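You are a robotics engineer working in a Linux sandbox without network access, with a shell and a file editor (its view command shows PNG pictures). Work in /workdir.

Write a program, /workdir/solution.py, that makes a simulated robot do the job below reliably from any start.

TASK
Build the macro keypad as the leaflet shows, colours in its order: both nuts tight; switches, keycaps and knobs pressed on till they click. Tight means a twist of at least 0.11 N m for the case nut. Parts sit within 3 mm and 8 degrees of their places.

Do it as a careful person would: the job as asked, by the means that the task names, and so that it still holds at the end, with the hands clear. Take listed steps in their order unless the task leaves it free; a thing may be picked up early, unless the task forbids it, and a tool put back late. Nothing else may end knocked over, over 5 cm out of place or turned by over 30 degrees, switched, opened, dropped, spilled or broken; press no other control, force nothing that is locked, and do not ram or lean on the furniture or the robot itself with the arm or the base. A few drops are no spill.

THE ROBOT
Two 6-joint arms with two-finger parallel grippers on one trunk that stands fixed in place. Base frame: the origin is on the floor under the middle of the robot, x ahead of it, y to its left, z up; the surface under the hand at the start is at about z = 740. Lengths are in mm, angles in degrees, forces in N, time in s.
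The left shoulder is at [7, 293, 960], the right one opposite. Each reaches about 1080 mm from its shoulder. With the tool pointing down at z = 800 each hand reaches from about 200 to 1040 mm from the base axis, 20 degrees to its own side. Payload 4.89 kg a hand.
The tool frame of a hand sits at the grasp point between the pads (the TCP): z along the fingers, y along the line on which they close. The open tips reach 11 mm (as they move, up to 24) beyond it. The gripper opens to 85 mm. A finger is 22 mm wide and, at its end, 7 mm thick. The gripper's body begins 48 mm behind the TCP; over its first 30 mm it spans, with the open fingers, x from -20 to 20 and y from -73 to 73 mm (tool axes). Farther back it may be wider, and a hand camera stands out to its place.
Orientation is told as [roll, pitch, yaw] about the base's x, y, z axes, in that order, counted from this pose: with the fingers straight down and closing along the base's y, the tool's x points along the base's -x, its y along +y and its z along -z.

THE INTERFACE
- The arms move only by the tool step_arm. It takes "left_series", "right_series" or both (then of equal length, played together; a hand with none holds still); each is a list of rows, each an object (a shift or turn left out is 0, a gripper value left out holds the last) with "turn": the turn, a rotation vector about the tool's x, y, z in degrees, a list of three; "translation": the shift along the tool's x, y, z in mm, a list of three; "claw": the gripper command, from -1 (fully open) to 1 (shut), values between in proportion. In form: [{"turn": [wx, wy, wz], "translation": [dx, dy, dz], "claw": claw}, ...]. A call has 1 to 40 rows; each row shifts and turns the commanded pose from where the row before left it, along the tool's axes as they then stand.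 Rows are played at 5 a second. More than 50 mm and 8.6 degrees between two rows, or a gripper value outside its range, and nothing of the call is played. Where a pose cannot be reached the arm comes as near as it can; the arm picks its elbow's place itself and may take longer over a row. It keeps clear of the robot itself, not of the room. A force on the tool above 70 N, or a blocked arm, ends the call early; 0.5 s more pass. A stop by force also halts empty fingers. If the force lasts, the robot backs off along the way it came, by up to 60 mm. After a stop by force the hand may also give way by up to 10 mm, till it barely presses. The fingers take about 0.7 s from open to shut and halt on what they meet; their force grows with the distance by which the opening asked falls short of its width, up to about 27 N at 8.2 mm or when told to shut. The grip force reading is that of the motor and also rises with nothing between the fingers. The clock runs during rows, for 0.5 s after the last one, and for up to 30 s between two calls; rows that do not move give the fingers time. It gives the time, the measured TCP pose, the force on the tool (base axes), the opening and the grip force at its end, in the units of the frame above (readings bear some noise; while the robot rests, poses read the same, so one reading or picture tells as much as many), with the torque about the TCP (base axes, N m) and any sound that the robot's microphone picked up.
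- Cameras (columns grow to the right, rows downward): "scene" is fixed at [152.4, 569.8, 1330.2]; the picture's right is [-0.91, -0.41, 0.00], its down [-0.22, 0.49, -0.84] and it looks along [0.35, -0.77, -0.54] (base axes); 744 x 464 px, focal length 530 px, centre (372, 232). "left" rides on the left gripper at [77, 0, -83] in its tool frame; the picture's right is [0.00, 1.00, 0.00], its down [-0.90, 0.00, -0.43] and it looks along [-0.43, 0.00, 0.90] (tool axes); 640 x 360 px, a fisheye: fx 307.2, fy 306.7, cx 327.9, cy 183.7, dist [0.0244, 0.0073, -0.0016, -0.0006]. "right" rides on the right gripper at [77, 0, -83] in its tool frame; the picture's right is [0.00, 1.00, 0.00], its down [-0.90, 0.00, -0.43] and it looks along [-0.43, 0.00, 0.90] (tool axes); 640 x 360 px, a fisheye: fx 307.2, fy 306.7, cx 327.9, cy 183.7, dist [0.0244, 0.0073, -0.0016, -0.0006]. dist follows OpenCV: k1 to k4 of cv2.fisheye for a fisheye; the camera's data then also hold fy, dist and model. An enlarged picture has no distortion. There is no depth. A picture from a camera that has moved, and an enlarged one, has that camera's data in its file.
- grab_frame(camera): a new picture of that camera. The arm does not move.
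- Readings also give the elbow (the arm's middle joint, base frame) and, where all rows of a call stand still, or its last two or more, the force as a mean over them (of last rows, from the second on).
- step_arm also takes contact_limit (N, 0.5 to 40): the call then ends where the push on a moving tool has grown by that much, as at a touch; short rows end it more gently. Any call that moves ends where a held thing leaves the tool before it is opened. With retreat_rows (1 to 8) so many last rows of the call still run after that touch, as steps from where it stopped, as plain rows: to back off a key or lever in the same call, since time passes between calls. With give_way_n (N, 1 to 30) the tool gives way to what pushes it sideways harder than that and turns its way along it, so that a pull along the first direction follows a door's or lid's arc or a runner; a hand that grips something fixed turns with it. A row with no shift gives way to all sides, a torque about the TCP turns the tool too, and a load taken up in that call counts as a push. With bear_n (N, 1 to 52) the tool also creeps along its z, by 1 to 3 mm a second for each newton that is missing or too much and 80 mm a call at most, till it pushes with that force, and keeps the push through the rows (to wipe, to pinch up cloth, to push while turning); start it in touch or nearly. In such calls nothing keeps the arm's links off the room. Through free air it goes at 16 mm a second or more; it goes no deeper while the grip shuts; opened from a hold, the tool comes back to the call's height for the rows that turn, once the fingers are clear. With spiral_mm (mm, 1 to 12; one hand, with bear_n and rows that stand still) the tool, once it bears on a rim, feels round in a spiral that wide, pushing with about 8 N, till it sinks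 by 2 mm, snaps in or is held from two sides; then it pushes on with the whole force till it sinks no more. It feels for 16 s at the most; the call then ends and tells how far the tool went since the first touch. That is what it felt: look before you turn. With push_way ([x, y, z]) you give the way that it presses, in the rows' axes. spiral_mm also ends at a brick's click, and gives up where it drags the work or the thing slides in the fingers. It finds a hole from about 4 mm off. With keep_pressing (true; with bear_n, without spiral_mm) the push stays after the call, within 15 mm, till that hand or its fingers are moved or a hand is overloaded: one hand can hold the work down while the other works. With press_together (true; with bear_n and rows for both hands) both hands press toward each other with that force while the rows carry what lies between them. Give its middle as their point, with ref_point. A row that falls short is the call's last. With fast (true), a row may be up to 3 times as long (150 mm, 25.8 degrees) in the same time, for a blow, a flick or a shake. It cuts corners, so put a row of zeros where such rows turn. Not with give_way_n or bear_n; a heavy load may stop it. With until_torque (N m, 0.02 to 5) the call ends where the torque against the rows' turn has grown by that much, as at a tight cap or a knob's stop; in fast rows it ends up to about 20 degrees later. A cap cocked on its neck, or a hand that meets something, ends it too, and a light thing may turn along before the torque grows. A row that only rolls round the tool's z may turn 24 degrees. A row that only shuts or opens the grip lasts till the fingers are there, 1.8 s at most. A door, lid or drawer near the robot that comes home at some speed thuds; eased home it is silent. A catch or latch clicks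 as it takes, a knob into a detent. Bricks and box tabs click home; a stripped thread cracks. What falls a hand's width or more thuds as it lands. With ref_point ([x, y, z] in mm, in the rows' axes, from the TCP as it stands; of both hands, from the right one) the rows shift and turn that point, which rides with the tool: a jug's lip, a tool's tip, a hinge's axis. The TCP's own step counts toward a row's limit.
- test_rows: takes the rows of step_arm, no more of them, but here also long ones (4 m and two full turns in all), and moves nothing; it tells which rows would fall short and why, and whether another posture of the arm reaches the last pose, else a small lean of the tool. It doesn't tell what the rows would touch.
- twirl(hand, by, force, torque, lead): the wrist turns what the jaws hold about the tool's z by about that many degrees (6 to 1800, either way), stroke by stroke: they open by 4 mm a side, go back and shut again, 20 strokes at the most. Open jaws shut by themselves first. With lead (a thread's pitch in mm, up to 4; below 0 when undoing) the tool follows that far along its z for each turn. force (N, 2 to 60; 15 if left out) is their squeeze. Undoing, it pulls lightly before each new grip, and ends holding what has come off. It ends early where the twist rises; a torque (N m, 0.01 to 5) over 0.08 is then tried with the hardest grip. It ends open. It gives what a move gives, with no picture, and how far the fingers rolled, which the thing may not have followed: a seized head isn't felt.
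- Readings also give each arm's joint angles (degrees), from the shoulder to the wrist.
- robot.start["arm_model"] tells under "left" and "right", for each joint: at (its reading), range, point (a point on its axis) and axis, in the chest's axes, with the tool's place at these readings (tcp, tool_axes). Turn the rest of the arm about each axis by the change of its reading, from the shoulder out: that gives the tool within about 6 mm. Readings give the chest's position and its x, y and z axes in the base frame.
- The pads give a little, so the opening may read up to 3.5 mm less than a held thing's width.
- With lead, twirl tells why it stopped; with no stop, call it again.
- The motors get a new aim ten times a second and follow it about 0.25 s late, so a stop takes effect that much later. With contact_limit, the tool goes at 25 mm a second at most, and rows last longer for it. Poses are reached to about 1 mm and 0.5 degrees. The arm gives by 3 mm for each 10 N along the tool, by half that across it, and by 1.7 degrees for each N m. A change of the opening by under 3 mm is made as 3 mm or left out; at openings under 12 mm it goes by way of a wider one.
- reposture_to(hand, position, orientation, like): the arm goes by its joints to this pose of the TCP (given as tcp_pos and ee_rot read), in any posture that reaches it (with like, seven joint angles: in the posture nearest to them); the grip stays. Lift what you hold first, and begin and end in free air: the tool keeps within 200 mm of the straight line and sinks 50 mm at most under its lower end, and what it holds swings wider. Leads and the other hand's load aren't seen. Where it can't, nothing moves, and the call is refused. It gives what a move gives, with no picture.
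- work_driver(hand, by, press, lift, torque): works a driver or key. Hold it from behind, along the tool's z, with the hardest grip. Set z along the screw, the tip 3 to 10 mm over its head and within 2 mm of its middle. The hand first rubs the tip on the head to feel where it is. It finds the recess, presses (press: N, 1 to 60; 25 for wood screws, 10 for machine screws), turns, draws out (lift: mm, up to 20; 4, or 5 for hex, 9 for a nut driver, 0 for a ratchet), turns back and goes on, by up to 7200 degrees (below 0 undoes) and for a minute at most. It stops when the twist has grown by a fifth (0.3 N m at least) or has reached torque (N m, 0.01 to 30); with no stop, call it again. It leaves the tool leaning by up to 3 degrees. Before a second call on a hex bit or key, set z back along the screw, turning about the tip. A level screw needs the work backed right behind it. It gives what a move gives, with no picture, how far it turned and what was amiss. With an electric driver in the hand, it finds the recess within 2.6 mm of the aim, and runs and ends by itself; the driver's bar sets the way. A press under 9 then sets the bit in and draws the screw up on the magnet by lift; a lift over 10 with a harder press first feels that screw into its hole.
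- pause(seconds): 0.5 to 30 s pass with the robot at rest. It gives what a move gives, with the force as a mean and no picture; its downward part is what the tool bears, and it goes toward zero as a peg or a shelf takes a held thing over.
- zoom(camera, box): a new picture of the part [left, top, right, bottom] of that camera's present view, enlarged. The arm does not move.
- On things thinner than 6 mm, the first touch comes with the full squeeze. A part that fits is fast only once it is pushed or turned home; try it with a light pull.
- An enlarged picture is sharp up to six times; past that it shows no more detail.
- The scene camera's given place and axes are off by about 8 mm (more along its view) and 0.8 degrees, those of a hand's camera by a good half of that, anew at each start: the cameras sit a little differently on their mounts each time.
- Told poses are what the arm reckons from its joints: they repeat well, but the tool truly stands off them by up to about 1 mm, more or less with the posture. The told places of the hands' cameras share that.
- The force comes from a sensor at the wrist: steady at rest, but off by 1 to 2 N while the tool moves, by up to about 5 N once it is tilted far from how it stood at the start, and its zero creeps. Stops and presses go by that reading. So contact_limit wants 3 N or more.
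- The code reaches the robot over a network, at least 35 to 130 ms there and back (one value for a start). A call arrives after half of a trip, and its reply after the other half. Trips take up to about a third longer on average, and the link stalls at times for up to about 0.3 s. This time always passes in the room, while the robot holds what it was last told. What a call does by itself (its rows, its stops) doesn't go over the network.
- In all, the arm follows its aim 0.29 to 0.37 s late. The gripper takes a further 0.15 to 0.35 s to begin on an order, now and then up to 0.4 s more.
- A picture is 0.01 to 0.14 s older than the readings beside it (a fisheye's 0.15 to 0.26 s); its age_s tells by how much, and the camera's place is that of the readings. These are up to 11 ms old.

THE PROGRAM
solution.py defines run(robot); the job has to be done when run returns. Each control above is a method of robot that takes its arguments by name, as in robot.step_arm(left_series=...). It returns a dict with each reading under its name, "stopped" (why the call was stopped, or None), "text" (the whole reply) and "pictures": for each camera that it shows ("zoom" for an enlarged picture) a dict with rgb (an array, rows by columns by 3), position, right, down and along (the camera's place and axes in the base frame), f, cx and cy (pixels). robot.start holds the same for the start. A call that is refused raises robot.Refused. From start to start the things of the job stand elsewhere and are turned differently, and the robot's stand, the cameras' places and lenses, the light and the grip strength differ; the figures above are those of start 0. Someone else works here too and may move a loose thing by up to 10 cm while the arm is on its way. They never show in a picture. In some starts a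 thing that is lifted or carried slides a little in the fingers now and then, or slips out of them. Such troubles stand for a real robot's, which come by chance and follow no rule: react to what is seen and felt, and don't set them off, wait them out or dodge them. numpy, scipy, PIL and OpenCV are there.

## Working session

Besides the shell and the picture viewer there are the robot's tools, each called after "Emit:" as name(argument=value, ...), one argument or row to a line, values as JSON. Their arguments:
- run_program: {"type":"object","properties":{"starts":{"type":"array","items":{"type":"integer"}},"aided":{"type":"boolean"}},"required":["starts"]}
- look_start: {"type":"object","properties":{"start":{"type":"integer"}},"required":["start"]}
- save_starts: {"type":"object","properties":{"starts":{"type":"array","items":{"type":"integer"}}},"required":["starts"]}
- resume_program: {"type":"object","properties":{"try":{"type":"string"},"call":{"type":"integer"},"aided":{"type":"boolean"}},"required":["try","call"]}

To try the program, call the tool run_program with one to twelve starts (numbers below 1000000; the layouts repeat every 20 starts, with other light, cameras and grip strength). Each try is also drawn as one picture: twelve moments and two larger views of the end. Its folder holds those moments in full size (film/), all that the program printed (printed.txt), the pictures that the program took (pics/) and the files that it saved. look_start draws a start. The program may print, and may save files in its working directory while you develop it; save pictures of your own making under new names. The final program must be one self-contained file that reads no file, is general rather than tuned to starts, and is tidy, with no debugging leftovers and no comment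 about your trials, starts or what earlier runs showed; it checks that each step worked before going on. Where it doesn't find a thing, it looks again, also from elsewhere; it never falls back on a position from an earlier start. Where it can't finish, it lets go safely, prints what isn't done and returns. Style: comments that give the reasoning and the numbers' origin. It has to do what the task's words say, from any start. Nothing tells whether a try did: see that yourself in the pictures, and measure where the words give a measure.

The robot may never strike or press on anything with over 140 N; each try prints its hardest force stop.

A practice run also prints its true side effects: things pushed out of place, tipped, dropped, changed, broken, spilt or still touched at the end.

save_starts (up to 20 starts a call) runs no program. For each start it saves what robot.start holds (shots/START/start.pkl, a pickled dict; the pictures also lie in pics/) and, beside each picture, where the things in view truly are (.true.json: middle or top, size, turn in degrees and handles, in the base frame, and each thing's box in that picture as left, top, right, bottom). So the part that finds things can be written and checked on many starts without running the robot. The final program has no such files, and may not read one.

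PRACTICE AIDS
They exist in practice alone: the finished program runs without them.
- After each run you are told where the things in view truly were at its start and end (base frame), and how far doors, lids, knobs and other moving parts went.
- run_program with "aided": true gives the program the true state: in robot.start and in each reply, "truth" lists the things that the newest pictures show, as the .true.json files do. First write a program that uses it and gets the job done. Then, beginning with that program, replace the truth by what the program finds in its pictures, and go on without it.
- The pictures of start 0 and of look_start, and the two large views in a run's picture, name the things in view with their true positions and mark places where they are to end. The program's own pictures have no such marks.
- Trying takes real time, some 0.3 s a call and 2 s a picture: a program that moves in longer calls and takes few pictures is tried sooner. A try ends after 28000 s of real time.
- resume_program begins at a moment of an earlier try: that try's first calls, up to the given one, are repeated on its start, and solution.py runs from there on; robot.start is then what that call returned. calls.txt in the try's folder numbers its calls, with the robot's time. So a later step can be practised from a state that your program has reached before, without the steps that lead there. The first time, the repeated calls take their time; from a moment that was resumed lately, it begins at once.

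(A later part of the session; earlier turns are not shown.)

```bash
cd /workdir && cat src/10_geometry.py src/20_vision.py src/30_things.py
```

```text
# ---------------------------------------------------------------------------------------------
# Geometry. Lengths in mm, angles in degrees.
# ---------------------------------------------------------------------------------------------

X, Y, Z = np.eye(3)
DOWN = np.diag([-1.0, 1.0, -1.0])  # the tool's axes at roll = pitch = yaw = 0


def unit(v):
    return v / (np.linalg.norm(v, axis=-1, keepdims=True) + 1e-12)


def turn(vector):
    """Rotation matrix of a rotation vector in degrees."""
    return Rotation.from_rotvec(vector, degrees=True).as_matrix()


def turn_vector(matrix):
    return Rotation.from_matrix(matrix).as_rotvec(degrees=True)


def angle(a, b):
    return float(np.degrees(np.arctan2(np.linalg.norm(np.cross(a, b)), a @ b)))


def turn_onto(a, b):
    """The shortest rotation that takes direction a to direction b."""
    return turn(unit(np.cross(a, b)) * angle(a, b))


def wrap(degrees, period=360):
    return (degrees + period / 2) % period - period / 2


def cheapest(options, extra):
    """Of (cost, option) pairs the cheapest, once extra(option) is added to each, and its cost."""
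    best, least = None, np.inf
    for cost, option in sorted(options, key=lambda pair: pair[0]):
        if cost >= least:
            break
        cost += extra(option)
        if cost < least:
            best, least = option, cost
    return best, least


class Pose:
    """A frame: its origin p, and its axes as the columns of R."""

    def __init__(self, p=(0, 0, 0), R=np.eye(3)):
        self.p, self.R = np.array(p, float), np.array(R, float)

    def __call__(self, points):
        return np.asarray(points, float) @ self.R.T + self.p

    def __mul__(self, other):
        return Pose(self(other.p), self.R @ other.R)

    def inverse(self):
        return Pose(-self.R.T @ self.p, self.R.T)

    def shifted(self, by):
        return Pose(self.p + by, self.R)

    def back(self, by):
        """Drawn back along its own z."""
        return self.shifted(-by * self.R[:, 2])

    def turned(self, rotation, about):
        return Pose(about + rotation @ (self.p - about), rotation @ self.R)

    @property
    def tilt(self):
        return angle(self.R[:, 2], Z)

    @property
    def yaw(self):
        return float(np.degrees(np.arctan2(self.R[1, 0] - self.R[0, 1], self.R[0, 0] + self.R[1, 1])))


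def rectangle(a, b, z, radius=0.05, at=(0, 0), corner_points=4):
    """Level outline with half sizes a and b and rounded corners."""
    quarter = np.repeat(np.arange(4), corner_points)
    t = np.radians(90 * quarter + np.tile(np.linspace(0, 90, corner_points), 4))
    x = (a - radius) * np.array([1, -1, -1, 1])[quarter] + radius * np.cos(t)
    y = (b - radius) * np.array([1, 1, -1, -1])[quarter] + radius * np.sin(t)
    return np.c_[at[0] + x, at[1] + y, np.full(len(t), z)]


def box(x, y, z):
    """All points with these coordinates."""
    return np.array(list(itertools.product(x, y, z)), float)


def circle(radius, z, at=(0, 0)):
    t = np.radians(np.arange(0, 360, 15))
    return np.c_[at[0] + radius * np.cos(t), at[1] + radius * np.sin(t), np.full(len(t), z)]


def block(a, b, bottom, top, bevel, radius=None, at=(0, 0)):
    radius = radius or bevel
    inner = max(radius - bevel, 0.05)
    return [rectangle(a - bevel, b - bevel, bottom, inner, at), rectangle(a, b, bottom + bevel, radius, at),
            rectangle(a, b, top - bevel, radius, at), rectangle(a - bevel, b - bevel, top, inner, at)]


def rod(radius, bottom, top, at=(0, 0), bevel=0.0):
    return [circle(radius, bottom, at), circle(radius, top - bevel, at), circle(radius - bevel, top, at)]


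def along(loop, step):
    """Evenly spaced points on a closed line, and the line's direction at each."""
    legs = np.roll(loop, -1, 0) - loop
    lengths = np.linalg.norm(legs, axis=1)
    ends = np.r_[0, np.cumsum(lengths)]
    count = max(8, int(ends[-1] / step))
    at = (np.arange(count) + 0.5) * ends[-1] / count
    k = np.searchsorted(ends, at) - 1
    return loop[k] + legs[k] * ((at - ends[k]) / lengths[k])[:, None], unit(legs[k])


class Shape:
    """A thing's form: convex solids, and marks (closed lines such as the rims of holes).

    The solids give the outlines. They also block fingers and sight, unless `walls` are given
    for that, as for a hollow thing.
    """

    def __init__(self, solids, marks=(), step=1.0, walls=None):
        self.step = step  # spacing of the points that are compared with a picture
        self.marks = list(marks)
        self.mark_points = [along(loop, step) for loop in marks]
        self.solids = [np.vstack(solid) for solid in solids]
        self.walls = [np.vstack(wall) for wall in walls or solids]
        self.faces = [np.unique(ConvexHull(wall).equations.round(3), axis=0) for wall in self.walls]
        self.points = np.vstack(self.solids)
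        self.middle = (self.points.min(0) + self.points.max(0)) / 2
        self.radius = np.linalg.norm(self.points - self.middle, axis=1).max()

    def cloud(self):
        """Points all over the surface: 3 mm apart on a small wall, 7 mm on a large one."""
        points = []
        for wall in self.walls:
            spacing = 3 if np.ptp(wall, axis=0).max() < 45 else 7
            lines = np.vstack([np.linspace(a, b, 2 + int(np.linalg.norm(b - a) / spacing))
                               for face in wall[ConvexHull(wall).simplices] for a, b in zip(face, np.roll(face, 1, 0))])
            lines = np.vstack([wall, lines])
            points.append(lines[np.unique(np.round(lines / spacing), axis=0, return_index=True)[1]])
        return np.vstack(points)

    def distance(self, pose, points, limit):
        """From the nearest of the points to the surface, up to a limit; negative inside."""
        points = pose.inverse()(points[np.linalg.norm(points - pose(self.middle), axis=1) < self.radius + abs(limit)])
        for wall, f in zip(self.walls, self.faces) if len(points) else ():
            near = points[((points > wall.min(0) - limit) & (points < wall.max(0) + limit)).all(1)]
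            limit = (near @ f[:, :3].T + f[:, 3]).max(1).min(initial=limit)
        return limit

    def hides(self, points, eye, grow=-0.15):
        """Which points can't be seen from the eye. Shrunk a little, it doesn't hide its own skin."""
        rays = unit(eye - points)
        hidden = np.zeros(len(points), bool)
        for wall, f in zip(self.walls, self.faces):
            middle = wall.mean(0)
            near = (np.linalg.norm(np.cross(middle - points, rays), axis=1)
                    < np.linalg.norm(wall - middle, axis=1).max() + 2) & ~hidden
            height = points[near] @ f[:, :3].T + f[:, 3] - grow
            slope = rays[near] @ f[:, :3].T
            cross = -height / np.where(np.abs(slope) < 1e-9, 1e-9, slope)
            enter = np.maximum(np.where(slope < 0, cross, 0).max(1), 0)
            hidden[near] = np.where(slope >= 0, cross, 1e9).min(1) - enter > 0.4
        return hidden

    def edges(self, pose, view):
        """Points on the outlines and marks that the shape turns to the view, and their directions."""
        lines = list(self.mark_points)
        for solid in self.solids:
            outline = cv2.convexHull(view.project(pose(solid)).astype(np.float32), returnPoints=False)
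            lines.append(along(solid[outline[:, 0]], self.step))
        points, directions = (np.vstack(column) for column in zip(*lines))
        seen = ~self.hides(points, pose.inverse()(view.camera.p))
        return pose(points[seen]), directions[seen] @ pose.R.T

    def resting(self, R, middle, floor):
        """The pose with these axes, its middle over the given point and its foot on the floor."""
        p = np.r_[middle[:2], 0] - R @ self.middle
        p[2] = floor - (self.points @ R[2]).min()
        return Pose(p, R)


# ---------------------------------------------------------------------------------------------
# Vision. A thing is found by laying its known edges over the edges in the pictures: `scan`
# tries all places and turns coarsely, `refine` then fits the pose to a fraction of a pixel.
# ---------------------------------------------------------------------------------------------

def sample(image, uv):
    return cv2.remap(image, uv[..., 0].astype(np.float32), uv[..., 1].astype(np.float32),
                     cv2.INTER_LINEAR, borderMode=cv2.BORDER_REPLICATE)


class View:
    """A pinhole picture with its camera's pose, and the (shape, pose) pairs that block its sight."""

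    def __init__(self, rgb, f, centre, camera, blockers=()):
        self.rgb, self.f, self.centre, self.camera = rgb, f, np.array(centre, float), camera
        self.blockers = list(blockers)
        self.tones = {}

    def project(self, points):
        q = (points - self.camera.p) @ self.camera.R
        return self.centre + self.f * q[..., :2] / np.maximum(q[..., 2:], 1)

    def ground(self, uv, z):
        """Where the rays through these pixels reach height z."""
        rays = np.insert((np.asarray(uv, float) - self.centre) / self.f, 2, 1, axis=-1) @ self.camera.R.T
        return self.camera.p + rays * (z - self.camera.p[2]) / rays[..., 2:]

    def scale(self, point):
        """Pixels per mm at a point."""
        return self.f / max(1.0, (point - self.camera.p) @ self.camera.R[:, 2])

    def shows(self, points):
        uv = self.project(points)
        seen = ((uv > 3) & (uv < np.array(self.rgb.shape[1::-1]) - 4)).all(1)
        for shape, pose in self.blockers:
            inverse = pose.inverse()
            seen[seen] = ~shape.hides(inverse(points[seen]), inverse(self.camera.p), 0.4)
        return seen

    def tone(self, blur):
        """The root of the colours, which evens out the contrast of dark and bright edges."""
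        blur = round(max(blur, 1.0) * 2) / 2
        tone = self.tones.pop(blur, None)
        if tone is None:
            tone = cv2.GaussianBlur(np.sqrt(self.rgb.astype(np.float32) + 4), (0, 0), blur)
        if len(self.tones) > 1:  # each takes 5 MB, so only the last two are kept
            del self.tones[next(iter(self.tones))]
        self.tones[blur] = tone
        return tone

    def behind(self, shape, pose):
        """The same view with one more thing that blocks it."""
        view = copy.copy(self)
        view.blockers = self.blockers + [(shape, pose)]
        return view

    def outline(self, points):
        return cv2.convexHull(np.round(np.clip(self.project(points), -1e4, 1e4)).astype(np.int32))

    def cover(self, shape, pose, grow=0.0):
        """The pixels that a shape covers, grown (or shrunk) by so many mm."""
        mask = np.zeros(self.rgb.shape[:2], np.uint8)
        for solid in shape.solids:
            cv2.fillConvexPoly(mask, self.outline(pose(solid)), 1)
        size = 2 * min(40, round(abs(grow) * self.scale(pose(shape.middle)))) + 1
        return (cv2.dilate if grow > 0 else cv2.erode)(mask, np.ones((size, size), np.uint8)) > 0

    def normals(self, points, directions):
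        uv = self.project(points)
        tangent = unit(self.project(points + 0.1 * directions) - uv)
        return uv, np.c_[tangent[:, 1], -tangent[:, 0]]


class Overhead(View):
    """Views redrawn as one picture with x to the right and y up, px pixels per mm at height z.

    A single view keeps its camera's place, so that upright sides still show as they did.
    `grain` holds each pixel's edge as strength * (cos, sin) of twice its direction.
    """

    def __init__(self, views, middle, half, z, px):
        width, height = np.round(2 * px * np.broadcast_to(half, 2)).astype(int)
        eye = views[0].camera.p if len(views) == 1 else np.r_[middle[:2], 2e4]
        centre = np.array([width, height]) / 2 + px * (eye[:2] - middle[:2]) * [1, -1]
        super().__init__(None, px * (eye[2] - z), centre, Pose(eye, np.diag([1, -1, -1])))
        self.z, self.px = z, px
        points = self.ground(np.stack(np.meshgrid(np.arange(width), np.arange(height)), -1), z)
        total, weights = np.zeros((height, width, 5), np.float32), np.zeros((height, width), np.float32)
        for view in views:
            clear = np.pad(np.ones(np.array(view.rgb.shape[:2]) - 8, np.uint8), 4)
            for shape, pose in view.blockers:
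                clear[view.cover(shape, pose, 1.5)] = 0
            uv = view.project(points)
            clear = sample(clear, uv)
            left, top, columns, rows = cv2.boundingRect(clear)
            if min(columns, rows) < 2:
                continue
            part = np.s_[top:top + rows, left:left + columns]
            tone = sample(view.tone(0.6 * view.scale(np.r_[middle[:2], z]) / px), uv[part])
            dy, dx = np.gradient(tone, axis=(0, 1))
            grain = np.stack([(dx * dx - dy * dy).sum(2), (2 * dx * dy).sum(2)], -1)
            grain /= np.linalg.norm(grain, axis=2, keepdims=True) + 0.03  # well above the noise
            weight = clear[part] * unit(view.camera.p - points[part])[..., 2] ** 30  # the steepest look wins
            total[part] += weight[..., None] * np.concatenate([tone ** 2 - 4, grain], -1)
            weights[part] += weight
        total /= weights[..., None] + 1e-30
        self.rgb, self.grain, self.clear = total[..., :3], total[..., 3:], weights > 0

    def match(self, shape, pose, reach, paint=None):
        """How well the shape fits at each shift up to `reach` mm (one figure, or x and y).

        `paint` is a picture of how well each pixel's colour suits the shape, from 0 to 1.
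        """
        uv, normal = self.normals(*shape.edges(pose, self))
        corner = np.floor(uv.min(0)).astype(int) - 4
        size = np.ceil(uv.max(0)).astype(int) + 5 - corner
        column, row = (np.round(uv).astype(int) - corner).T
        layers = self.grain if paint is None else np.dstack([self.grain, np.float32(paint)])
        pattern = np.zeros((size[1], size[0], layers.shape[2]), np.float32)
        np.add.at(pattern, (row, column, 0), (normal[:, 0] ** 2 - normal[:, 1] ** 2) / len(uv))
        np.add.at(pattern, (row, column, 1), 2 * normal[:, 0] * normal[:, 1] / len(uv))
        if paint is not None:  # the colour should be inside the outline, and a true hue not around it
            inside = cv2.fillConvexPoly(np.zeros(pattern.shape[:2]), cv2.convexHull(np.c_[column, row]), 1)
            around = cv2.dilate(inside, np.ones((7, 7))) - inside
            pattern[..., 2] = inside / inside.sum() - around / around.sum() * (shape.hue is not None)
        margin = np.round(np.broadcast_to(reach, 2) * self.px).astype(int)
        window = cv2.warpAffine(layers, np.c_[np.eye(2), margin - corner], tuple(int(n) for n in size + 2 * margin))
        return cv2.matchTemplate(window, pattern, cv2.TM_CCORR)


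def scan(shape, poses, tops, reach, paint=None):
    """Slides each of the poses over overhead pictures; gives (score, pose), the best first."""
    results = []
    for pose in poses:
        scores = np.mean([top.match(shape, pose, reach, paint) for top in tops], axis=0)
        _, score, _, where = cv2.minMaxLoc(scores)
        shift = (where - np.array(scores.shape[::-1]) // 2) * [1, -1] / tops[0].px
        results.append((score, pose.shifted(np.r_[shift, 0])))
    return sorted(results, key=lambda result: -result[0])


def peak_of(curves, index):
    """A parabola through each curve at its index: the top's offset, the height, and if it is a top."""
    a, b, c = (curves[np.arange(len(index)), index + k] for k in (-1, 0, 1))
    return np.clip((a - c) / (2 * (a - 2 * b + c) - 1e-9), -0.5, 0.5), b, (b >= a) & (b >= c)


def nearest_edges(view, points, directions, reach):
    """For each model point: how far off (mm) the picture's edge is, which way, and its strength."""
    uv, normal = view.normals(points, directions)
    px = view.scale(points.mean(0))
    span = max(2.0, reach * px)
    step = max(0.5, span / 12)
    k = np.arange(-span - step, span + 1.5 * step, step)
    profile = sample(view.tone(max(0.1 * px, span / 8)), uv[:, None] + normal[:, None] * k[:, None])
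    slope = np.linalg.norm(profile[:, 2:] - profile[:, :-2], axis=2) / (2 * step)
    peak = (slope[:, 1:-1] >= slope[:, :-2]) & (slope[:, 1:-1] > slope[:, 2:])
    merit = peak * np.sqrt(slope[:, 1:-1]) * np.exp(-(k[2:-2] / span) ** 2)
    best = np.argmax(merit, 1) + 1
    offset, height, _ = peak_of(slope, best)
    return (k[best + 1] + step * offset) / px, normal, height * px * (merit.max(1) > 0)


# How far a first guess may be off: x, y, z (mm) and turns about them (degrees).
FLAT = (10, 10, 0, 0, 0, 20)
FREE = (10, 10, 10, 20, 20, 20)


def edge_step(shape, pose, views, reach, effects, freedom, moved):
    """The step in some unknowns that lays a shape's edges on the pictures', and the share then met.

    effects(view, points, pull) gives how far each unknown moves each point across its edge, from
    how far shifts along x, y and z do. The unknowns have already `moved`, against their `freedom`.
    """
    rows, step = [], np.zeros(len(moved))
    for view in views:
        points, directions = shape.edges(pose, view)
        seen = view.shows(points)
        if seen.sum() < 8:
            continue
        points = points[seen]
        offset, normal, strength = nearest_edges(view, points, directions[seen], reach)
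        q, px = (points - view.camera.p) @ view.camera.R, view.scale(points.mean(0))
        pull = np.c_[normal, -(normal * q[:, :2]).sum(1) / q[:, 2]] @ view.camera.R.T * view.f / q[:, 2:] / px
        slack = np.full(len(points), max(0.25, 0.8 / px))
        rows.append(np.c_[effects(view, points, pull), offset, strength / (strength + 0.5), slack])
    if not rows:
        return step, 0.0
    rows = np.vstack(rows)
    J, (offset, trust, slack) = rows[:, :-3], rows[:, -3:].T
    prior = np.diag(1 / np.add(freedom, 1e-4) ** 2)
    for _ in range(5):
        # Neighbouring points err alike, so together they count as no more than 20.
        weight = trust / (1 + ((offset - J @ step) / (reach / 3)) ** 2) / slack ** 2 * min(1, 20 / len(rows))
        step = np.linalg.solve(J.T @ (weight[:, None] * J) + prior, J.T @ (weight * offset) - prior @ moved)
    return step, float(np.mean(trust * np.exp(-0.5 * ((offset - J @ step) / slack) ** 2)))


def refine(shape, pose, views, freedom=FLAT, reaches=(2, 1.2, 0.7, 0.5), axes=np.eye(3)):
    """Fits a pose to the views. Gives it with the share of the shape's edges that were met."""
    def effects(view, points, pull):
        return np.c_[pull @ axes, np.radians(np.cross(points - pose(shape.middle), pull) @ axes)]

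    moved, quality = np.zeros(6), 0.0
    for reach in reaches:
        step, quality = edge_step(shape, pose, views, reach, effects, freedom, moved)
        moved += step
        pose = pose.turned(turn(axes @ step[3:]), pose(shape.middle)).shifted(axes @ step[:3])
    return pose, quality
# ---------------------------------------------------------------------------------------------
# The things of the job. Sizes were measured in enlarged pictures. Each frame has its origin
# under the middle of the thing, z up and y along its length, as it stands in the keypad.
# ---------------------------------------------------------------------------------------------

TABLE_Z = 740.2
MAT_Z = 748.2

# Places in the case's frame. The studs stand off the middle line, so board and plate are keyed.
STUDS = [(8, 108), (8, -108)]
SHAFTS = [(0, -46), (0, -77)]
KEYS = [(0, 80 - 19.05 * k) for k in range(6)]  # the usual key pitch, from the end without knobs
POCKETS = {"weight": (0, 45), "battery": (0, -45)}
POCKET_Z, BOARD_Z, PLATE_Z, RIM_Z, PLATE_TOP, STUD_TOP, SHAFT_TOP = 5.2, 15.4, 17.0, 20.3, 25.0, 33.2, 36.4

# Hues after white balance.
CAP_HUES = {"red": 3, "orange": 26, "yellow": 51, "green": 129, "blue": 221, "white": None}


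class Kind(Shape):
    """A shape with what else is known of such things.

    period: the turn about z after which it is the same again (0 if it is round).
    tilts: the tilts at which it can lie still on a flat floor.
    """

    def __init__(self, name, solids, marks=(), step=1.0, walls=None, period=360, tilts=(0,), hue=None):
        super().__init__(solids, marks, step, walls)
        self.name, self.period, self.tilts, self.hue = name, period, tilts, hue
        self.flip = Pose(2 * self.middle * Z, turn(Y * 180))  # turns it over in its place


def pin(bottom, top, at=(0, 0)):
    """A stud or a shaft: 6 mm thick, with a chamfer."""
    return [circle(3, bottom, at), circle(3, top - 2, at), circle(2.1, top, at)]


STUD_RODS = [pin(BOARD_Z, STUD_TOP, at) for at in STUDS]
PINS = Kind("pins", STUD_RODS + [pin(PLATE_TOP, SHAFT_TOP, at) for at in SHAFTS])  # all that passes the plate
SHAFT = Kind("shaft", [pin(PLATE_TOP - 1, SHAFT_TOP)], [circle(2.1, SHAFT_TOP)], step=0.5)
CASE = Kind("case", [[rectangle(27.6, 125.5, 0, 3), rectangle(30.7, 128.6, 18.6, 4.5), rectangle(29.7, 127.6, RIM_Z, 4)]]
            + STUD_RODS,
            [rectangle(22.6, 120.6, RIM_Z), rectangle(15.5, 28.5, BOARD_Z, at=POCKETS["weight"]),
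             rectangle(16.5, 23.5, BOARD_Z, at=POCKETS["battery"])], step=2, hue=222,
            walls=[block(27, 125, 0, BOARD_Z - 2.5, 1)] + STUD_RODS  # a low floor, so that the pockets show
            + [[rectangle(2.5, 125.5, 0, at=(25.1 * s, 0)), rectangle(4, 128, 20.2, at=(26.6 * s, 0))] for s in (1, -1)]
            + [[rectangle(27.6, 2.5, 0, at=(0, 123 * s)), rectangle(30, 4, 20.2, at=(0, 124.6 * s))] for s in (1, -1)])
BOARD = Kind("board", [block(22, 120, 0, 1.6, 0.1, 1.5)]
             + [rod(r, 1.6, top, at, 0.6) for at in SHAFTS for r, top in ((6, 8.6), (3, 20.6))],
             [circle(3.3, 1.6, at) for at in STUDS] + [rectangle(7, 7, 1.6, at=at) for at in KEYS],
             step=1.5, hue=136)
PLATE = Kind("plate", [block(22, 120, 0, 8, 0.5, 1.5)],
             [rectangle(21.75, 119.75, 7.85)] + [circle(3.3, 8, at) for at in STUDS] + [circle(7.1, 8, at) for at in SHAFTS]
             + [rectangle(7.05, 7.05, 8, at=at) for at in KEYS], step=1.5,
             walls=[[box((7.05 * s, 22 * s), (-120, 120), (0, 8))] for s in (1, -1)]  # the last two key holes are open
             + [[box((-8, 8), ends, (0, 8))] for ends in ((-120, -22.3), (-8.2, -3.25), (10.85, 120))])
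PLATE_HOLES = Kind("holes", [rod(1, 0, 8)], PLATE.marks[1:], step=1.5)
STUD_HOLES = Kind("holes", [rod(0.1, 0, 0.1)], [circle(3.3, z, at) for at in STUDS for z in (0, 8)], step=0.7)
WEIGHT = Kind("weight", [block(15, 28, 0, 10, 0.6)], [rectangle(14.7, 27.7, 9.8)], step=1.5, period=180, hue=44)
BATTERY = Kind("battery", [block(16, 23, 0, 10, 0.8)], [rectangle(15.6, 22.6, 9.7)], step=1.5, hue=165)
LABEL_ENDS = box(np.arange(2, 8, 0.3), np.r_[-17:-11.5:0.3, 12:17.3:0.3], [10])  # of the battery's longer line of print
CREASE = np.vstack([np.linspace((x - 12, -22.4, 10), (x + 12, 22.4, 10), 60) for x in (-0.5, 0.5)])
NUT = Kind("nut", [rod(6.8, 0, 6), [circle(8.5, 5.8), circle(8.9, 6.5), circle(8.9, 15.2), circle(8.2, 16)]],
           [circle(3.35, 16), circle(3.35, 0)], period=0, tilts=(0, 90, 180))
SWITCH = Kind("switch", [[rectangle(5.9, 5.9, 0)] + [rectangle(6.9, 6.9, z, 1, corner_points=2) for z in (1, 8)],
                         block(7.8, 7.8, 8, 9, 0.2, 0.8), block(7, 7, 8.4, 14, 0.6, 1.4),
                         block(3.5, 3.5, 13.9, 14.1, 0.05), rod(2, 14, 18)], step=0.8, period=90, tilts=(0, 80, 100, 140))
SWITCH_COLOURS = [(30, 30, 30)] * 2 + [(200, 200, 200)] + [(170, 50, 50)] * 2  # of its solids
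CAP = Kind("cap", [[rectangle(9, 9, 0, 1.4), rectangle(9, 9, 6, 1.6), rectangle(7, 7, 12, 1.7)]],
           [rectangle(3.3, 3.3, 0, 0.5), rectangle(9, 9, 0, 1.4), rectangle(7, 7, 12, 1.7)], period=90, tilts=(0, 90, 108, 180))
KNOB = Kind("knob", [[circle(9.7, 0), circle(9.75, 14), circle(7.5, 16.3), circle(4.5, 18.1), circle(1, 18.9)]],
            [circle(3.7, 0), circle(9.7, 0), circle(9.75, 14)], period=0, tilts=(0, 90, 180))
MAT = Kind("mat", [block(144, 329, 0, 8, 0.5, 8)], step=6, period=180)
# The leaflet leans back by 30 degrees from its foot, which lies on the frame's y axis.
LEAFLET = Kind("leaflet", [[rectangle(150, 210, 0, at=(150, 0)), rectangle(2, 210, 260, at=(152, 0))]], step=4)
SMALL = (NUT, SWITCH, CAP, KNOB)


class Thing:
    def __init__(self, kind, pose, colour=None):
        self.kind, self.pose, self.colour = kind, pose, colour

    @property
    def middle(self):
        return self.pose(self.kind.middle)

    def __str__(self):
        return f"{self.colour} cap" if self.colour else self.kind.name


def combined(things):
    """One shape, in the frame of the first thing, for things that are put together."""
    frame = things[0].pose.inverse()
    solids, marks, walls = ([(frame * thing.pose)(points) for thing in things for points in getattr(thing.kind, part)]
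                            for part in ("solids", "marks", "walls"))
    return Kind("keypad", [[solid] for solid in solids], marks, 1.5, [[wall] for wall in walls], hue=CASE.hue)


class Trouble(Exception):
    """A step didn't work; the text says what was seen or felt."""
```

```bash
cd /workdir && cat src/35_finding.py src/50_bench.py
```

```text
# ---------------------------------------------------------------------------------------------
# Finding and telling apart the things in pictures.
# ---------------------------------------------------------------------------------------------

def hsv(rgb):
    """Hue in degrees, saturation from 0 to 1 and brightness of each pixel."""
    pixels = cv2.cvtColor(np.float32(rgb).reshape(1, -1, 3), cv2.COLOR_RGB2HSV)
    return np.moveaxis(pixels.reshape(np.shape(rgb)), -1, 0)


def coloured(rgb, least):
    """Pixels with at least that saturation.

    The warm light turns shadows brown, and the white balance turns glare pale blue: neither counts.
    """
    hue, saturation, value = hsv(rgb)
    brown = (np.abs(wrap(hue - 28)) < 25) & (saturation < 0.55) & (saturation * value < 40)
    return (saturation > least) & ~brown & (value * (1 - saturation) < 200)


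def paint_of(kind, rgb):
    """How well each pixel's colour suits a kind, from 0 to 1."""
    if kind is PLATE:  # it mirrors any shade of grey, but has nearly the same edges as the green board in the blue case
        return 1 - paint_of(BOARD, rgb) - paint_of(CASE, rgb) * coloured(rgb, 0.24)
    if kind.hue is None:
        return None
    hue, _, value = hsv(rgb)
    match = np.exp(-(wrap(hue - kind.hue) / 22) ** 2) * coloured(rgb, 0.14)
    return np.maximum(match, value > 225) if kind is WEIGHT else match  # polished brass may glare white


def pixels_of(kind, pose, views, around=False):
    """The colours in which the views show a thing, or the ground around it."""
    colours = [np.zeros((1, 3))]
    for view in views:
        mask = view.cover(kind, pose, 7) & ~view.cover(kind, pose, 2) if around else view.cover(kind, pose, -1)
        for shape, place in view.blockers if mask.any() else ():
            mask &= ~view.cover(shape, place)
        colours.append(view.rgb[mask])
    return np.vstack(colours)


def find_large(kind, views, middle, floor, reach, yaws=None, freedom=FLAT):
    """The best fit of a large, roughly level thing within reach of a point, and its quality."""
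    long = kind.radius > 100
    z = floor + (0 if kind is LEAFLET else kind.solids[0][:, 2].max())
    top = Overhead(views, middle, np.add(reach, min(kind.radius, 130)), z, 0.4 if long else 0.7)
    ends = (0, 180) if yaws is None and long else (0,)
    if yaws is None:
        yaws = np.arange(0, 180, 2.5 if long else 6)  # steps of about 3 mm at the thing's ends
    poses = [Pose([*middle[:2], floor], turn(Z * yaw)) for yaw in yaws]
    rough = scan(kind, poses, [top], reach, paint_of(kind, top.rgb))[0][1]
    # Seen from straight above a thing has no sides, so the true views have the last word.
    views = [view for view in views if view.shows(kind.edges(rough, view)[0]).mean() > 0.15]
    tops = [Overhead([view], rough.p, kind.radius + 15, z, 0.7) for view in views]
    fits = [(rough, 0.0)]
    for end in ends if views else ():
        poses = [rough * Pose(R=turn(Z * (end + step * 120 / kind.radius))) for step in (-1, 0, 1)]
        fits.append(refine(kind, scan(kind, poses, tops, 12)[0][1], views, freedom, (3, 2, 1.5, 1)))
    return max(fits, key=lambda fit: fit[1])


def find_holes(views, middle, reach):
    """A first guess at the plate, whose outline is too like the edges of mat and case for a wide search."""
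    top = Overhead(views, middle, np.add(reach, 60), middle[2] + 8, 0.7)
    poses = [Pose(middle, turn(Z * yaw)) for yaw in range(0, 360, 4)]
    return scan(PLATE_HOLES, poses, [top], reach, paint_of(PLATE, top.rgb))[0][1]


def propped_poses(kind, level):
    """Poses over a level one, for a large part that lies on something, leans on it or stands on edge."""
    slants = range(-48, 49, 12)
    if kind.radius > 100:  # with one end on a shaft, it rises by 8 degrees
        turns = list(itertools.product((0, 180), slants, (0, -4, 4)))
    else:
        turns = [(0, slant, 0) for slant in slants] + [(0, 0, slant) for slant in slants if slant]
    for end, roll, pitch in turns + list(itertools.product((0, 180), (-90, -68, 68, 90), [0])):
        R = level.R @ turn(Z * end) @ turn(Y * roll) @ turn(X * pitch)
        for foot in range(0, 41 if abs(roll) < 50 else 9, 8):
            yield kind.resting(R, level(kind.middle), TABLE_Z + foot)


def looks_right(kind, pose, views):
    """Whether a large part shows its colour, for other things' edges may pass for its outline."""
    inside, around = (paint_of(kind, pixels_of(kind, pose, views, around)).mean() for around in (False, True))
    if kind is PLATE:  # a sixth of it is holes
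        return inside > 0.5 and refine(PLATE_HOLES, pose, views, (0.5, 0.5, 0, 0, 0, 0.2), (1,))[1] > 0.25
    return inside > max(0.38, around + 0.25)


def right_way_up(kind, pose, views):
    """Turns a fitted pose to agree with what the outline doesn't tell, for a part that fell may lie on its back.

    The plate's stud holes lie to one side. The battery has its label on top and, as in the
    leaflet, the longer line on the far side. The weight's underside shows a slanting crease.
    """
    def detail(points, mirror):
        shades = [[sample(view.tone(1), view.project(pose((points + [0.8 * k, -0.5 * k, 0]) * [mirror, 1, 1]))[:, None])
                   for k in (-1, 0, 1)] for view in views if unit(pose.inverse()(view.camera.p))[2] > 0.2]
        return sum(np.abs(a - 2 * b + c).mean() for a, b, c in shades)

    if kind is BOARD:
        return pose
    if kind is PLATE:
        up, down = (refine(STUD_HOLES, way, views, (0.5, 0.5, 0, 0, 0, 0.2), (1,))[1] for way in (pose, pose * kind.flip))
        return pose * kind.flip if down > up + 0.05 else pose
    if sum(unit(pose.inverse()(view.camera.p))[2] for view in views) < 0:
        pose = pose * kind.flip  # on edge, it shows its other face
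    # Print or a crease gives 5 times the detail of its mirror image or more.
    here, mirrored = (detail(LABEL_ENDS if kind is BATTERY else CREASE, mirror) for mirror in (1, -1))
    if here > 3 * mirrored:
        return pose if kind is BATTERY else pose * kind.flip
    if kind is BATTERY:
        return pose * (Pose(R=turn(Z * 180)) if mirrored > 3 * here else kind.flip)
    return pose


def fit_large(kind, pose, views, floors):
    """How a large part lies near a pose, flat or propped up, and the quality (0 if it isn't that part)."""
    views = [view for view in views if view.shows(kind.edges(pose, view)[0]).mean() > 0.15]
    if not views:
        return pose, 0.0
    if pose.tilt > 90 and kind is not BOARD:
        pose = pose * kind.flip
    reaches = (3, 2, 1.2, 0.7, 0.5)
    fits = [refine(kind, find_large(kind, views, pose(kind.middle), floor, 15)[0], views, FLAT, reaches)
            for floor in floors]
    level = Pose(pose(kind.middle) - kind.middle, turn(Z * pose.yaw))
    tops = [Overhead([view], pose.p, kind.radius + 15, pose(kind.middle)[2], 0.7) for view in views]
    for start in [pose] + [start for _, start in scan(kind, propped_poses(kind, level), tops, 20)[:4]]:
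        propped, quality = refine(kind, start, views, FREE, (5,) + reaches)
        flat = propped.tilt < 3 and np.abs(propped.p[2] - floors).min() < 3  # within what views can tell
        sunk = propped(kind.middle)[2] < min(floors) + kind.middle[2] - 1.5
        if not (flat or sunk):
            fits.append((propped, quality - 0.1))  # more freedom always fits better
    fits.sort(key=lambda fit: -fit[1])
    pose, quality = next((fit for fit in fits if looks_right(kind, fit[0], views)), (pose, 0.0))
    return right_way_up(kind, pose, views), quality


def fit_keypad(shape, pose, views, near):
    """The keypad's pose near a point, and the quality. Its many parallel edges want a scan first."""
    tops = [Overhead([view], near, 90, pose.p[2] + PLATE_TOP, 2.0) for view in views]
    return max((refine(shape, start, views, FLAT, reaches) for start in (pose, scan(shape, [pose], tops, 6)[0][1])
                for reaches in ((0.7, 0.5, 0.5), (1.5, 1, 0.7, 0.5))), key=lambda fit: fit[1])


def small_spots(top):
    """Where edges close round something of about 18 mm across, the clearest first."""
    y, x = np.mgrid[-16:17, -16:17] / top.px
    r = np.hypot(x, y) + 1e-9
    ring = np.exp(-((r - 9) / 3.5) ** 2)
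    ring /= ring.sum() * r ** 2
    score = (cv2.filter2D(top.grain[..., 0], -1, ring * (x * x - y * y))
             + cv2.filter2D(top.grain[..., 1], -1, ring * 2 * x * y))
    # A whole outline scores 0.4 to 0.9, a dark one on the dark bench 0.3, and a straight edge 0.2.
    rows, columns = np.nonzero((score > 0.25) & (score == cv2.dilate(score, np.ones((25, 25)))) & top.clear)
    order = np.argsort(-score[rows, columns])
    return top.ground(np.c_[columns, rows][order], top.z)


def likely_kinds(top, spot):
    """The small kinds that the colours at a spot allow, each with a bonus for its score."""
    rows, columns = np.indices(top.clear.shape)
    u, v = top.project(spot)
    distance = np.where(top.clear, np.hypot(columns - u, rows - v) / top.px, 99)
    inner, outer = distance < 6.5, (distance > 14) & (distance < 22)
    if inner.sum() < 20 or outer.sum() < 20:
        return {}
    hue, saturation, value = hsv(top.rgb)
    around = np.median(value[outer])
    vivid = (saturation > 0.3) & (value > 0.3 * around)
    darkest, middle, brightest = np.percentile(value[inner], [5, 50, 95])
    red = (vivid & (np.abs(wrap(hue)) < 14))[distance < 10].mean()
    if 0.008 < red < 0.4:  # the red stem is a small part of a switch
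        return {SWITCH: 0.2}
    if middle < 0.4 * around:
        return {KNOB: 0, SWITCH: -0.2}
    if middle < 0.8 * around and darkest < 0.25 * around and vivid[inner].mean() < 0.3:  # a knob's flat end shines
        return {KNOB: -0.1, NUT: 0, SWITCH: -0.2}
    even = 0.5 * (darkest / brightest - 0.55)  # a cap is of one shade; a nut has a bore and gleams
    if vivid[inner].mean() < 0.6:
        dull = 0.3 * (middle < 1.03 * np.percentile(value[outer], 80))  # the white cap outshines the mat
        return {CAP: even - dull, NUT: -even, SWITCH: -0.2 - even}
    tint = np.median(hue[inner])
    spread = 0.6 * (coloured(top.rgb, 0.3) & (np.abs(wrap(hue - tint)) < 15))[outer].mean()  # as on a rag or the board
    return {CAP: even - spread, NUT: -even - spread} if 20 < tint < 65 else {CAP: 0.1 - spread}


def colour_name(rgb):
    if not coloured(rgb, 0.25):
        return "white"
    return min((name for name in CAP_HUES if name != "white"), key=lambda name: abs(wrap(hsv(rgb)[0] - CAP_HUES[name])))


def cap_colour(pose, views):
    """As it shows in the best light, for the hand's shadow falls on it in some views."""
    return colour_name(max((np.median(pixels_of(CAP, pose, [view]), axis=0) for view in views), key=sum))


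def leaflet_colours(leaflet, view):
    """The caps' colours in the leaflet's picture "from above", from the end without knobs.

    It is at the sheet's lower right, with the knobs 22 mm apart and the keys 13.8 mm apart.
    """
    up, right = np.mgrid[30:61, 0:181]
    sheet = leaflet(np.stack([0.5 * up, -right, 0.866 * up], -1))
    picture = cv2.blur(sample(view.rgb, view.project(sheet)), (7, 7))
    value = picture.max(2)
    column, row = cv2.minMaxLoc(value[5:-5, 118:148] + value[5:-5, 140:170])[2]  # where both knobs are black
    return [colour_name(picture[5 + row, round(118 + column - 91.5 + 13.8 * k)]) for k in range(6)]


def lying_poses(kind, spot, floor):
    """For each way in which a small part can lie flat: its poses, ten degrees of turn apart."""
    for tilt in kind.tilts:
        period = kind.period if tilt in (0, 180) else 360
        yield [kind.resting(turn(Z * yaw) @ turn(Y * tilt), spot, floor) for yaw in range(0, period or 1, 10)]


def leaning_poses(kind, spot, floors):
    """For each of a few slants: the poses of a small part that leans on something."""
    floors = floors if len(floors) > 2 else [min(floors)]  # at the mat's edge its foot is on the table
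    for tilt in (22, 45, 65, 120, 140, 160):
        yield [kind.resting(turn(Z * way) @ turn(Y * tilt) @ turn(Z * spin), spot, floor)
               for way in range(0, 360, 30) for spin in range(0, kind.period or 1, 22) for floor in floors]


def switch_colours_met(pose, views):
    """How well a switch's black, white and red are met, up to 1. Its edges alone are ambiguous."""
    scores = []
    for view in views:
        eye = pose.inverse()(view.camera.p)
        drawn = np.zeros(view.rgb.shape, np.uint8)
        for solid, colour in sorted(zip(SWITCH.solids, SWITCH_COLOURS), key=lambda pair: -abs(pair[0][:, 2].mean() - eye[2])):
            cv2.fillConvexPoly(drawn, view.outline(pose(solid)), colour)
        a, b = (np.append(np.sqrt(np.float32(image[drawn[..., 0] > 0])), 0) for image in (drawn, view.rgb))
        scores.append(unit(a - a.mean()) @ unit(b - b.mean()))
    return np.mean(scores)


def knob_end_missed(pose, views):
    """How far the views speak against the end that a knob turns to them, up to 1.

    Black as it is, its bore is 3 to 10 times darker than the face around it, while the dome gleams.
    """
    doubts = []
    for view in views:
        dome = unit(pose.inverse()(view.camera.p))[2]
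        rings = (pose(np.vstack([circle(r, 16 * (dome > 0)) for r in radii])) for radii in ((5.5, 7), (1.5, 2.7)))
        face, bore = (np.percentile(sample(view.rgb, view.project(ring)[:, None]).mean(2), 25) + 1 for ring in rings)
        doubts.append(dome ** 3 * np.clip(np.log(face / bore / 1.8), -1, 1))
    return max(0, np.mean(doubts))


def fit_small(kind, views, spot, floors, closely=False):
    """How a small part lies at a spot, and a score (1.2 to 1.8 if it is there).

    Only close views from two sides can show that it leans.
    """
    def fit(start, freedom, reaches):
        pose, quality = refine(kind, start, views, freedom, reaches)
        if kind is SWITCH:
            quality += switch_colours_met(pose, views) - 0.7
        elif kind is KNOB:
            quality -= 0.5 * knob_end_missed(pose, views)
        return pose, scan(kind, [pose], tops, 0)[0][0] + quality

    tops = [Overhead([view], spot, 30, spot[2], 2.0 if closely else 1.5) for view in views]
    reaches = (1.5, 1, 0.7, 0.5) if closely else (1.5, 1)
    fits = [fit(scan(kind, poses, tops, 7)[0][1], FLAT, reaches)
            for floor in floors for poses in lying_poses(kind, spot, floor)]
    fits = [(pose, score - 0.06 * (pose.tilt > 1)) for pose, score in fits]  # most parts stand upright
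    if closely:
        rough = [scan(kind, poses, tops, 6)[0] for poses in leaning_poses(kind, spot, floors)]
        for start, _ in sorted(fits, key=lambda fit: -fit[1])[:2] + [(pose, 0) for _, pose in rough]:
            pose, score = fit(start, FREE, (3, 2) + reaches)
            foot = pose(kind.points)[:, 2].min()
            floor = min(floors, key=lambda z: abs(z - foot))
            flat = min(kind.tilts, key=lambda tilt: abs(tilt - pose.tilt))
            if abs(flat - pose.tilt) < 9 and abs(foot - floor) < 3:  # within what two views can tell
                R = turn(unit(np.cross(Z, pose.R[:, 2])) * (flat - pose.tilt)) @ pose.R
                pose = refine(kind, kind.resting(R, pose(kind.middle), floor), views, FLAT, reaches)[0]
            # More freedom always fits better, and a part rarely floats.
            fits.append((pose, score - 0.12 - min(0.2, 0.03 * max(0, abs(foot - floor) - 1.5))))
    return max(fits, key=lambda fit: fit[1])
# ---------------------------------------------------------------------------------------------
# The bench: what is known to lie where, and how much room there is.
# ---------------------------------------------------------------------------------------------

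# The points, 1 mm apart in the case's frame, at which pictures of the keypad are compared.
KEYPAD_FIELD = np.dstack([*np.mgrid[-29:30, -121:122], np.full((59, 243), PLATE_TOP + 8)])


class Bench:
    def __init__(self):
        self.keypad = Thing(CASE, Pose())  # the case with all that is in it, as one thing
        self.face = CASE  # what shows on top of it, which is what the next part has to meet
        self.built = []  # the parts that are in place, with their poses in the case's frame
        self.things = []  # the loose parts
        self.missing = []  # the names of the small parts that the survey didn't find
        self.phantoms = []  # things of a survey that a close look didn't find
        self.uncovered = False  # whether something that lay on other things was lifted since the survey
        self.mat = self.leaflet = None
        self.map = self.clutter = None  # an overhead picture, and the depth (mm) inside other things

    def add_built(self, thing, seat):
        self.built.append(Thing(thing.kind, seat, thing.colour))
        self.keypad.kind = combined([Thing(CASE, Pose())] + self.built)
        on_top = [part for part in self.built if part.pose.p[2] >= PLATE_Z]
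        self.face = combined([Thing(PINS, Pose())] + on_top) if on_top else self.keypad.kind

    # Reading the survey

    def read(self, views, middle):
        """Makes the list of things anew from survey pictures around a point; the last two are of the keypad."""
        def hide(shape, pose):
            for view in views + whole:
                view.blockers.append((shape, pose))

        former, self.things, self.uncovered, whole = self.things, [], False, []
        self.map = Overhead(views, middle, (360, 500), MAT_Z + 8, 1.0)
        if self.mat is None:  # mat and leaflet stand square to the bench, the leaflet behind the mat
            square = np.arange(-8, 9.0)
            self.mat = find_large(MAT, views, middle, TABLE_Z, (130, 200), square)[0]
            self.leaflet = find_large(LEAFLET, views, self.mat((144 + 45, 0, 0)), TABLE_Z, (35, 120), square)[0]
        hide(LEAFLET, self.leaflet.shifted(X * 12))  # its pictures look like parts; its foot may touch one
        self.find_case(views, middle)
        rags = self.find_rags(views, middle)
        # Parts are found best with the keypad hidden, but one that has slipped may lie on it.
        whole, views = views, [view.behind(self.keypad.kind, self.keypad.pose) for view in views]
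        for kind in (BOARD, PLATE, BATTERY, WEIGHT):
            if not any(part.kind is kind for part in self.built):
                found = self.find_part(kind, views, views, np.r_[middle[:2], MAT_Z + 5 * (kind is BOARD)], (320, 450))
                if found[1] < 0.42:
                    fallen = self.find_part(kind, whole[-2:], whole, self.keypad.pose.p + Z * 14, (70, 130))
                    stayed = [self.fit_part(kind, thing.pose, whole) for thing in former if thing.kind is kind]
                    found = max(found, fallen, *stayed, key=lambda pair: pair[1])
                if found[1] > 0.28 + 0.1 * self.doubts(found[0]):
                    self.things.append(found[0])
                    hide(kind, found[0].pose)
        top = Overhead(whole[-2:], self.keypad.pose.p, (70, 160), MAT_Z + PLATE_TOP + 8, 1.0)
        guesses = [self.guesses_at(whole, top, spot) for spot in small_spots(top) if self.over_keypad(spot)]
        top = Overhead(views, middle, (360, 500), MAT_Z + 8, 1.0)
        self.share_out(guesses + [self.guesses_at(views, self.map, spot) for spot in small_spots(top)])
        self.find_clutter(top, rags)

    def find_case(self, views, middle):
        fits = [find_large(self.keypad.kind, views, middle, MAT_Z, (250, 350)),
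                refine(self.keypad.kind, self.keypad.pose, views, FLAT, (3, 2, 1.5, 1))]
        pose, quality = max(fits, key=lambda fit: fit[1])
        if quality < 0.2:
            raise Trouble("the case can't be seen")
        # Its outline is the same both ways round. While it is empty its bright studs tell the way.
        ends = (pose, pose * Pose(R=turn(Z * 180)))
        if self.built:
            self.keypad.pose = min(ends, key=lambda end: abs(wrap(end.yaw - self.keypad.pose.yaw)))
        else:
            studs = Shape(STUD_RODS)
            self.keypad.pose = min(ends, key=lambda end: paint_of(CASE, pixels_of(studs, end, views)).mean())

    def find_rags(self, views, middle):
        """Coloured patches wider than any part. They are kept out of the search for parts."""
        top = Overhead(views, middle, (360, 500), MAT_Z + 8, 1.0)
        patches = np.uint8(coloured(top.rgb, 0.3) & top.clear)
        cores = cv2.morphologyEx(patches, cv2.MORPH_OPEN, cv2.getStructuringElement(cv2.MORPH_ELLIPSE, (65, 65)))
        for outline in cv2.findContours(cores, cv2.RETR_EXTERNAL, cv2.CHAIN_APPROX_SIMPLE)[0]:
            rim = top.ground(cv2.approxPolyDP(cv2.convexHull(outline), 3, True)[:, 0], top.z)
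            for view in views:
                view.blockers.append((Shape([[rim, rim - Z]]), Pose()))
        return cores > 0

    def find_part(self, kind, first_views, views, middle, reach):
        """A large part around a point, and the quality. Some of the views serve for the first guess."""
        if kind is PLATE:
            return self.fit_part(kind, find_holes(first_views, middle, reach), views)
        return self.fit_part(kind, find_large(kind, first_views, middle, middle[2], reach)[0], views)

    def fit_part(self, kind, rough, views):
        pose, quality = fit_large(kind, rough, views, self.supports(rough(kind.middle)))
        return Thing(kind, pose), quality

    def guesses_at(self, views, top, spot):
        """For each small part that may lie at a spot: its score and the thing."""
        views = sorted((view for view in views if view.shows(spot + circle(12, 0)).mean() > 0.6),
                       key=lambda view: angle(view.camera.p - spot, Z))
        views = views[:1] + [view for view in views if np.linalg.norm(view.camera.p - views[0].camera.p) > 20][:1]
        guesses = {}
        for kind, bonus in likely_kinds(top, spot).items() if views else ():
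            pose, score = fit_small(kind, views, spot, self.supports(spot))
            thing = Thing(kind, pose, cap_colour(pose, views) if kind is CAP else None)
            built = [Thing(part.kind, self.keypad.pose * part.pose) for part in self.built if part.kind is kind]
            if all(np.linalg.norm((part.middle - thing.middle)[:2]) > 8 for part in built):
                guesses[str(thing)] = (score + bonus - 0.25 * self.doubts(thing) - 0.2 * self.over_keypad(spot), thing)
        return guesses

    def doubts(self, thing):
        """How often a close look has failed to find such a thing at its place."""
        return sum(other.kind is thing.kind and np.linalg.norm(other.middle - thing.middle) < 10
                   for other in self.phantoms)

    def share_out(self, guesses):
        """Gives each small part that is still wanted one of the spots, for the best sum of scores."""
        wanted = ["nut", "knob"] * 2 + ["switch"] * 6 + [f"{colour} cap" for colour in CAP_HUES]
        for thing in self.built:
            if thing.kind in SMALL:
                wanted.remove(str(thing))
        scores = np.array([[guess.get(name, (0, None))[0] for name in wanted] for guess in guesses])
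        self.missing = list(wanted)
        for k, slot in zip(*linear_sum_assignment(-scores.reshape(len(guesses), len(wanted)))):
            if scores[k, slot] > 0.85:
                self.things.append(guesses[k][wanted[slot]][1])
                self.missing.remove(wanted[slot])

    def add_stray(self, name, before, after):
        """Takes the greatest change between two pictures of the keypad for a part that is missing."""
        colour, _, noun = name.rpartition(" ")
        kind = next(kind for kind in SMALL if kind.name == noun)
        change = np.linalg.norm(after / np.median(after / before) - before, axis=2)  # the exposure varies
        change = cv2.GaussianBlur(np.minimum(change, 3), (0, 0), 5, borderType=cv2.BORDER_CONSTANT)
        spots = self.keypad.pose(KEYPAD_FIELD)
        for thing in self.things + self.phantoms:
            change[np.linalg.norm((spots - thing.middle)[..., :2], axis=2) < 15] = 0
        spot = spots[np.unravel_index(change.argmax(), change.shape)]
        if change.max() > 1:  # the cameras' grain and the hand's scatter make up to 0.6
            self.things.append(Thing(kind, Pose(spot - kind.middle), colour or None))

    def find_clutter(self, top, rags):
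        """Whatever else is coloured or dark, such as rags and the board's rests."""
        value = self.map.rgb.max(2)
        usual = cv2.medianBlur(np.uint8(np.clip(value, 0, 255)), 61)
        odd = (coloured(self.map.rgb, 0.35) | (value < 0.5 * usual)) & top.clear
        for thing in self.things:
            odd &= ~self.map.cover(thing.kind, thing.pose, 3 if thing.kind in (WEIGHT, BATTERY) else 6)
        odd = cv2.morphologyEx(np.uint8(odd), cv2.MORPH_OPEN, np.ones((6, 6))) | rags
        odd = cv2.morphologyEx(odd, cv2.MORPH_CLOSE, np.ones((9, 9)))
        self.clutter = cv2.distanceTransform(odd, cv2.DIST_L2, 5) - cv2.distanceTransform(1 - odd, cv2.DIST_L2, 5)

    # Room

    def on_mat(self, points):
        """How far inside the mat's rim points are; negative outside."""
        return -(np.abs(self.mat.inverse()(points)[..., :2]) - MAT.points.max(0)[:2]).max(-1)

    def floors(self, point):
        """The heights on which something at this point may rest."""
        inside = self.on_mat(point)
        return [z for z, possible in ((MAT_Z, inside > -5), (TABLE_Z, inside < 5)) if possible]

    def over_keypad(self, point):
        return bool((np.abs(self.keypad.pose.inverse()(point)[:2]) < CASE.points.max(0)[:2] + 2).all())

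    def supports(self, point):
        """Like floors, but on the keypad its levels: holes, plate, switches, caps; or pockets, tray, rim."""
        if not self.over_keypad(point):
            return self.floors(point)
        plate = any(part.kind is PLATE for part in self.built)
        return [MAT_Z + z for z in ((PLATE_Z + 1, PLATE_TOP, 32, 43.5) if plate else (POCKET_Z, BOARD_Z, PLATE_Z, RIM_Z))]

    def room(self, points, limit, without=None):
        """How near points come to anything rigid, up to a limit. The floor counts only if touched."""
        if points[:, 2].min() < TABLE_Z + 1:
            return -1.0
        limit = (-self.on_mat(points[points[:, 2] < MAT_Z + 1])).min(initial=limit)
        for thing in [self.keypad, Thing(LEAFLET, self.leaflet)] + self.things:
            if thing is not without:
                limit = thing.kind.distance(thing.pose, points, limit)
        return limit

    def clutter_depth(self, points):
        """How far points reach into the clutter, taken as heaps as steep as a crumpled rag."""
        inside = sample(self.clutter, self.map.project(points)[:, None])[:, 0]
        heap = np.minimum(np.minimum(3 * (inside + 2), 11 + 0.8 * inside), 150)
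        floor = np.where(self.on_mat(points) > 0, MAT_Z, TABLE_Z)
        return float(np.minimum(inside + 2, floor + heap - points[:, 2]).max())

    def lying_on(self, thing):
        """The loose things that cover some of this one."""
        above = np.vstack([thing.pose(thing.kind.cloud) + Z * lift for lift in (4, 8, 14)])
        return [other for other in self.things if other.middle[2] > thing.middle[2] + 3
                and other.kind.distance(other.pose, above, 2) < 1]

    def free_places(self, kind, R):
        """Poses with these axes in which a part lies flat and free, with the room that is left."""
        # No farther from the mat than the parts were laid out, so that the bench is there.
        for spot in self.mat(box(np.arange(-270, 130, 15), np.arange(-330, 331, 15), [0])):
            floor = self.floors(spot)[0]
            pose = kind.resting(R, spot, floor)
            outline = pose(kind.cloud)
            inside = self.on_mat(outline)
            if (inside.min() > 6 or inside.max() < -10) and self.clutter_depth(outline * [1, 1, 0]) < -8:
                room = self.room(outline + 2 * Z, 25)
                if room > 7:
                    yield pose, room
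```

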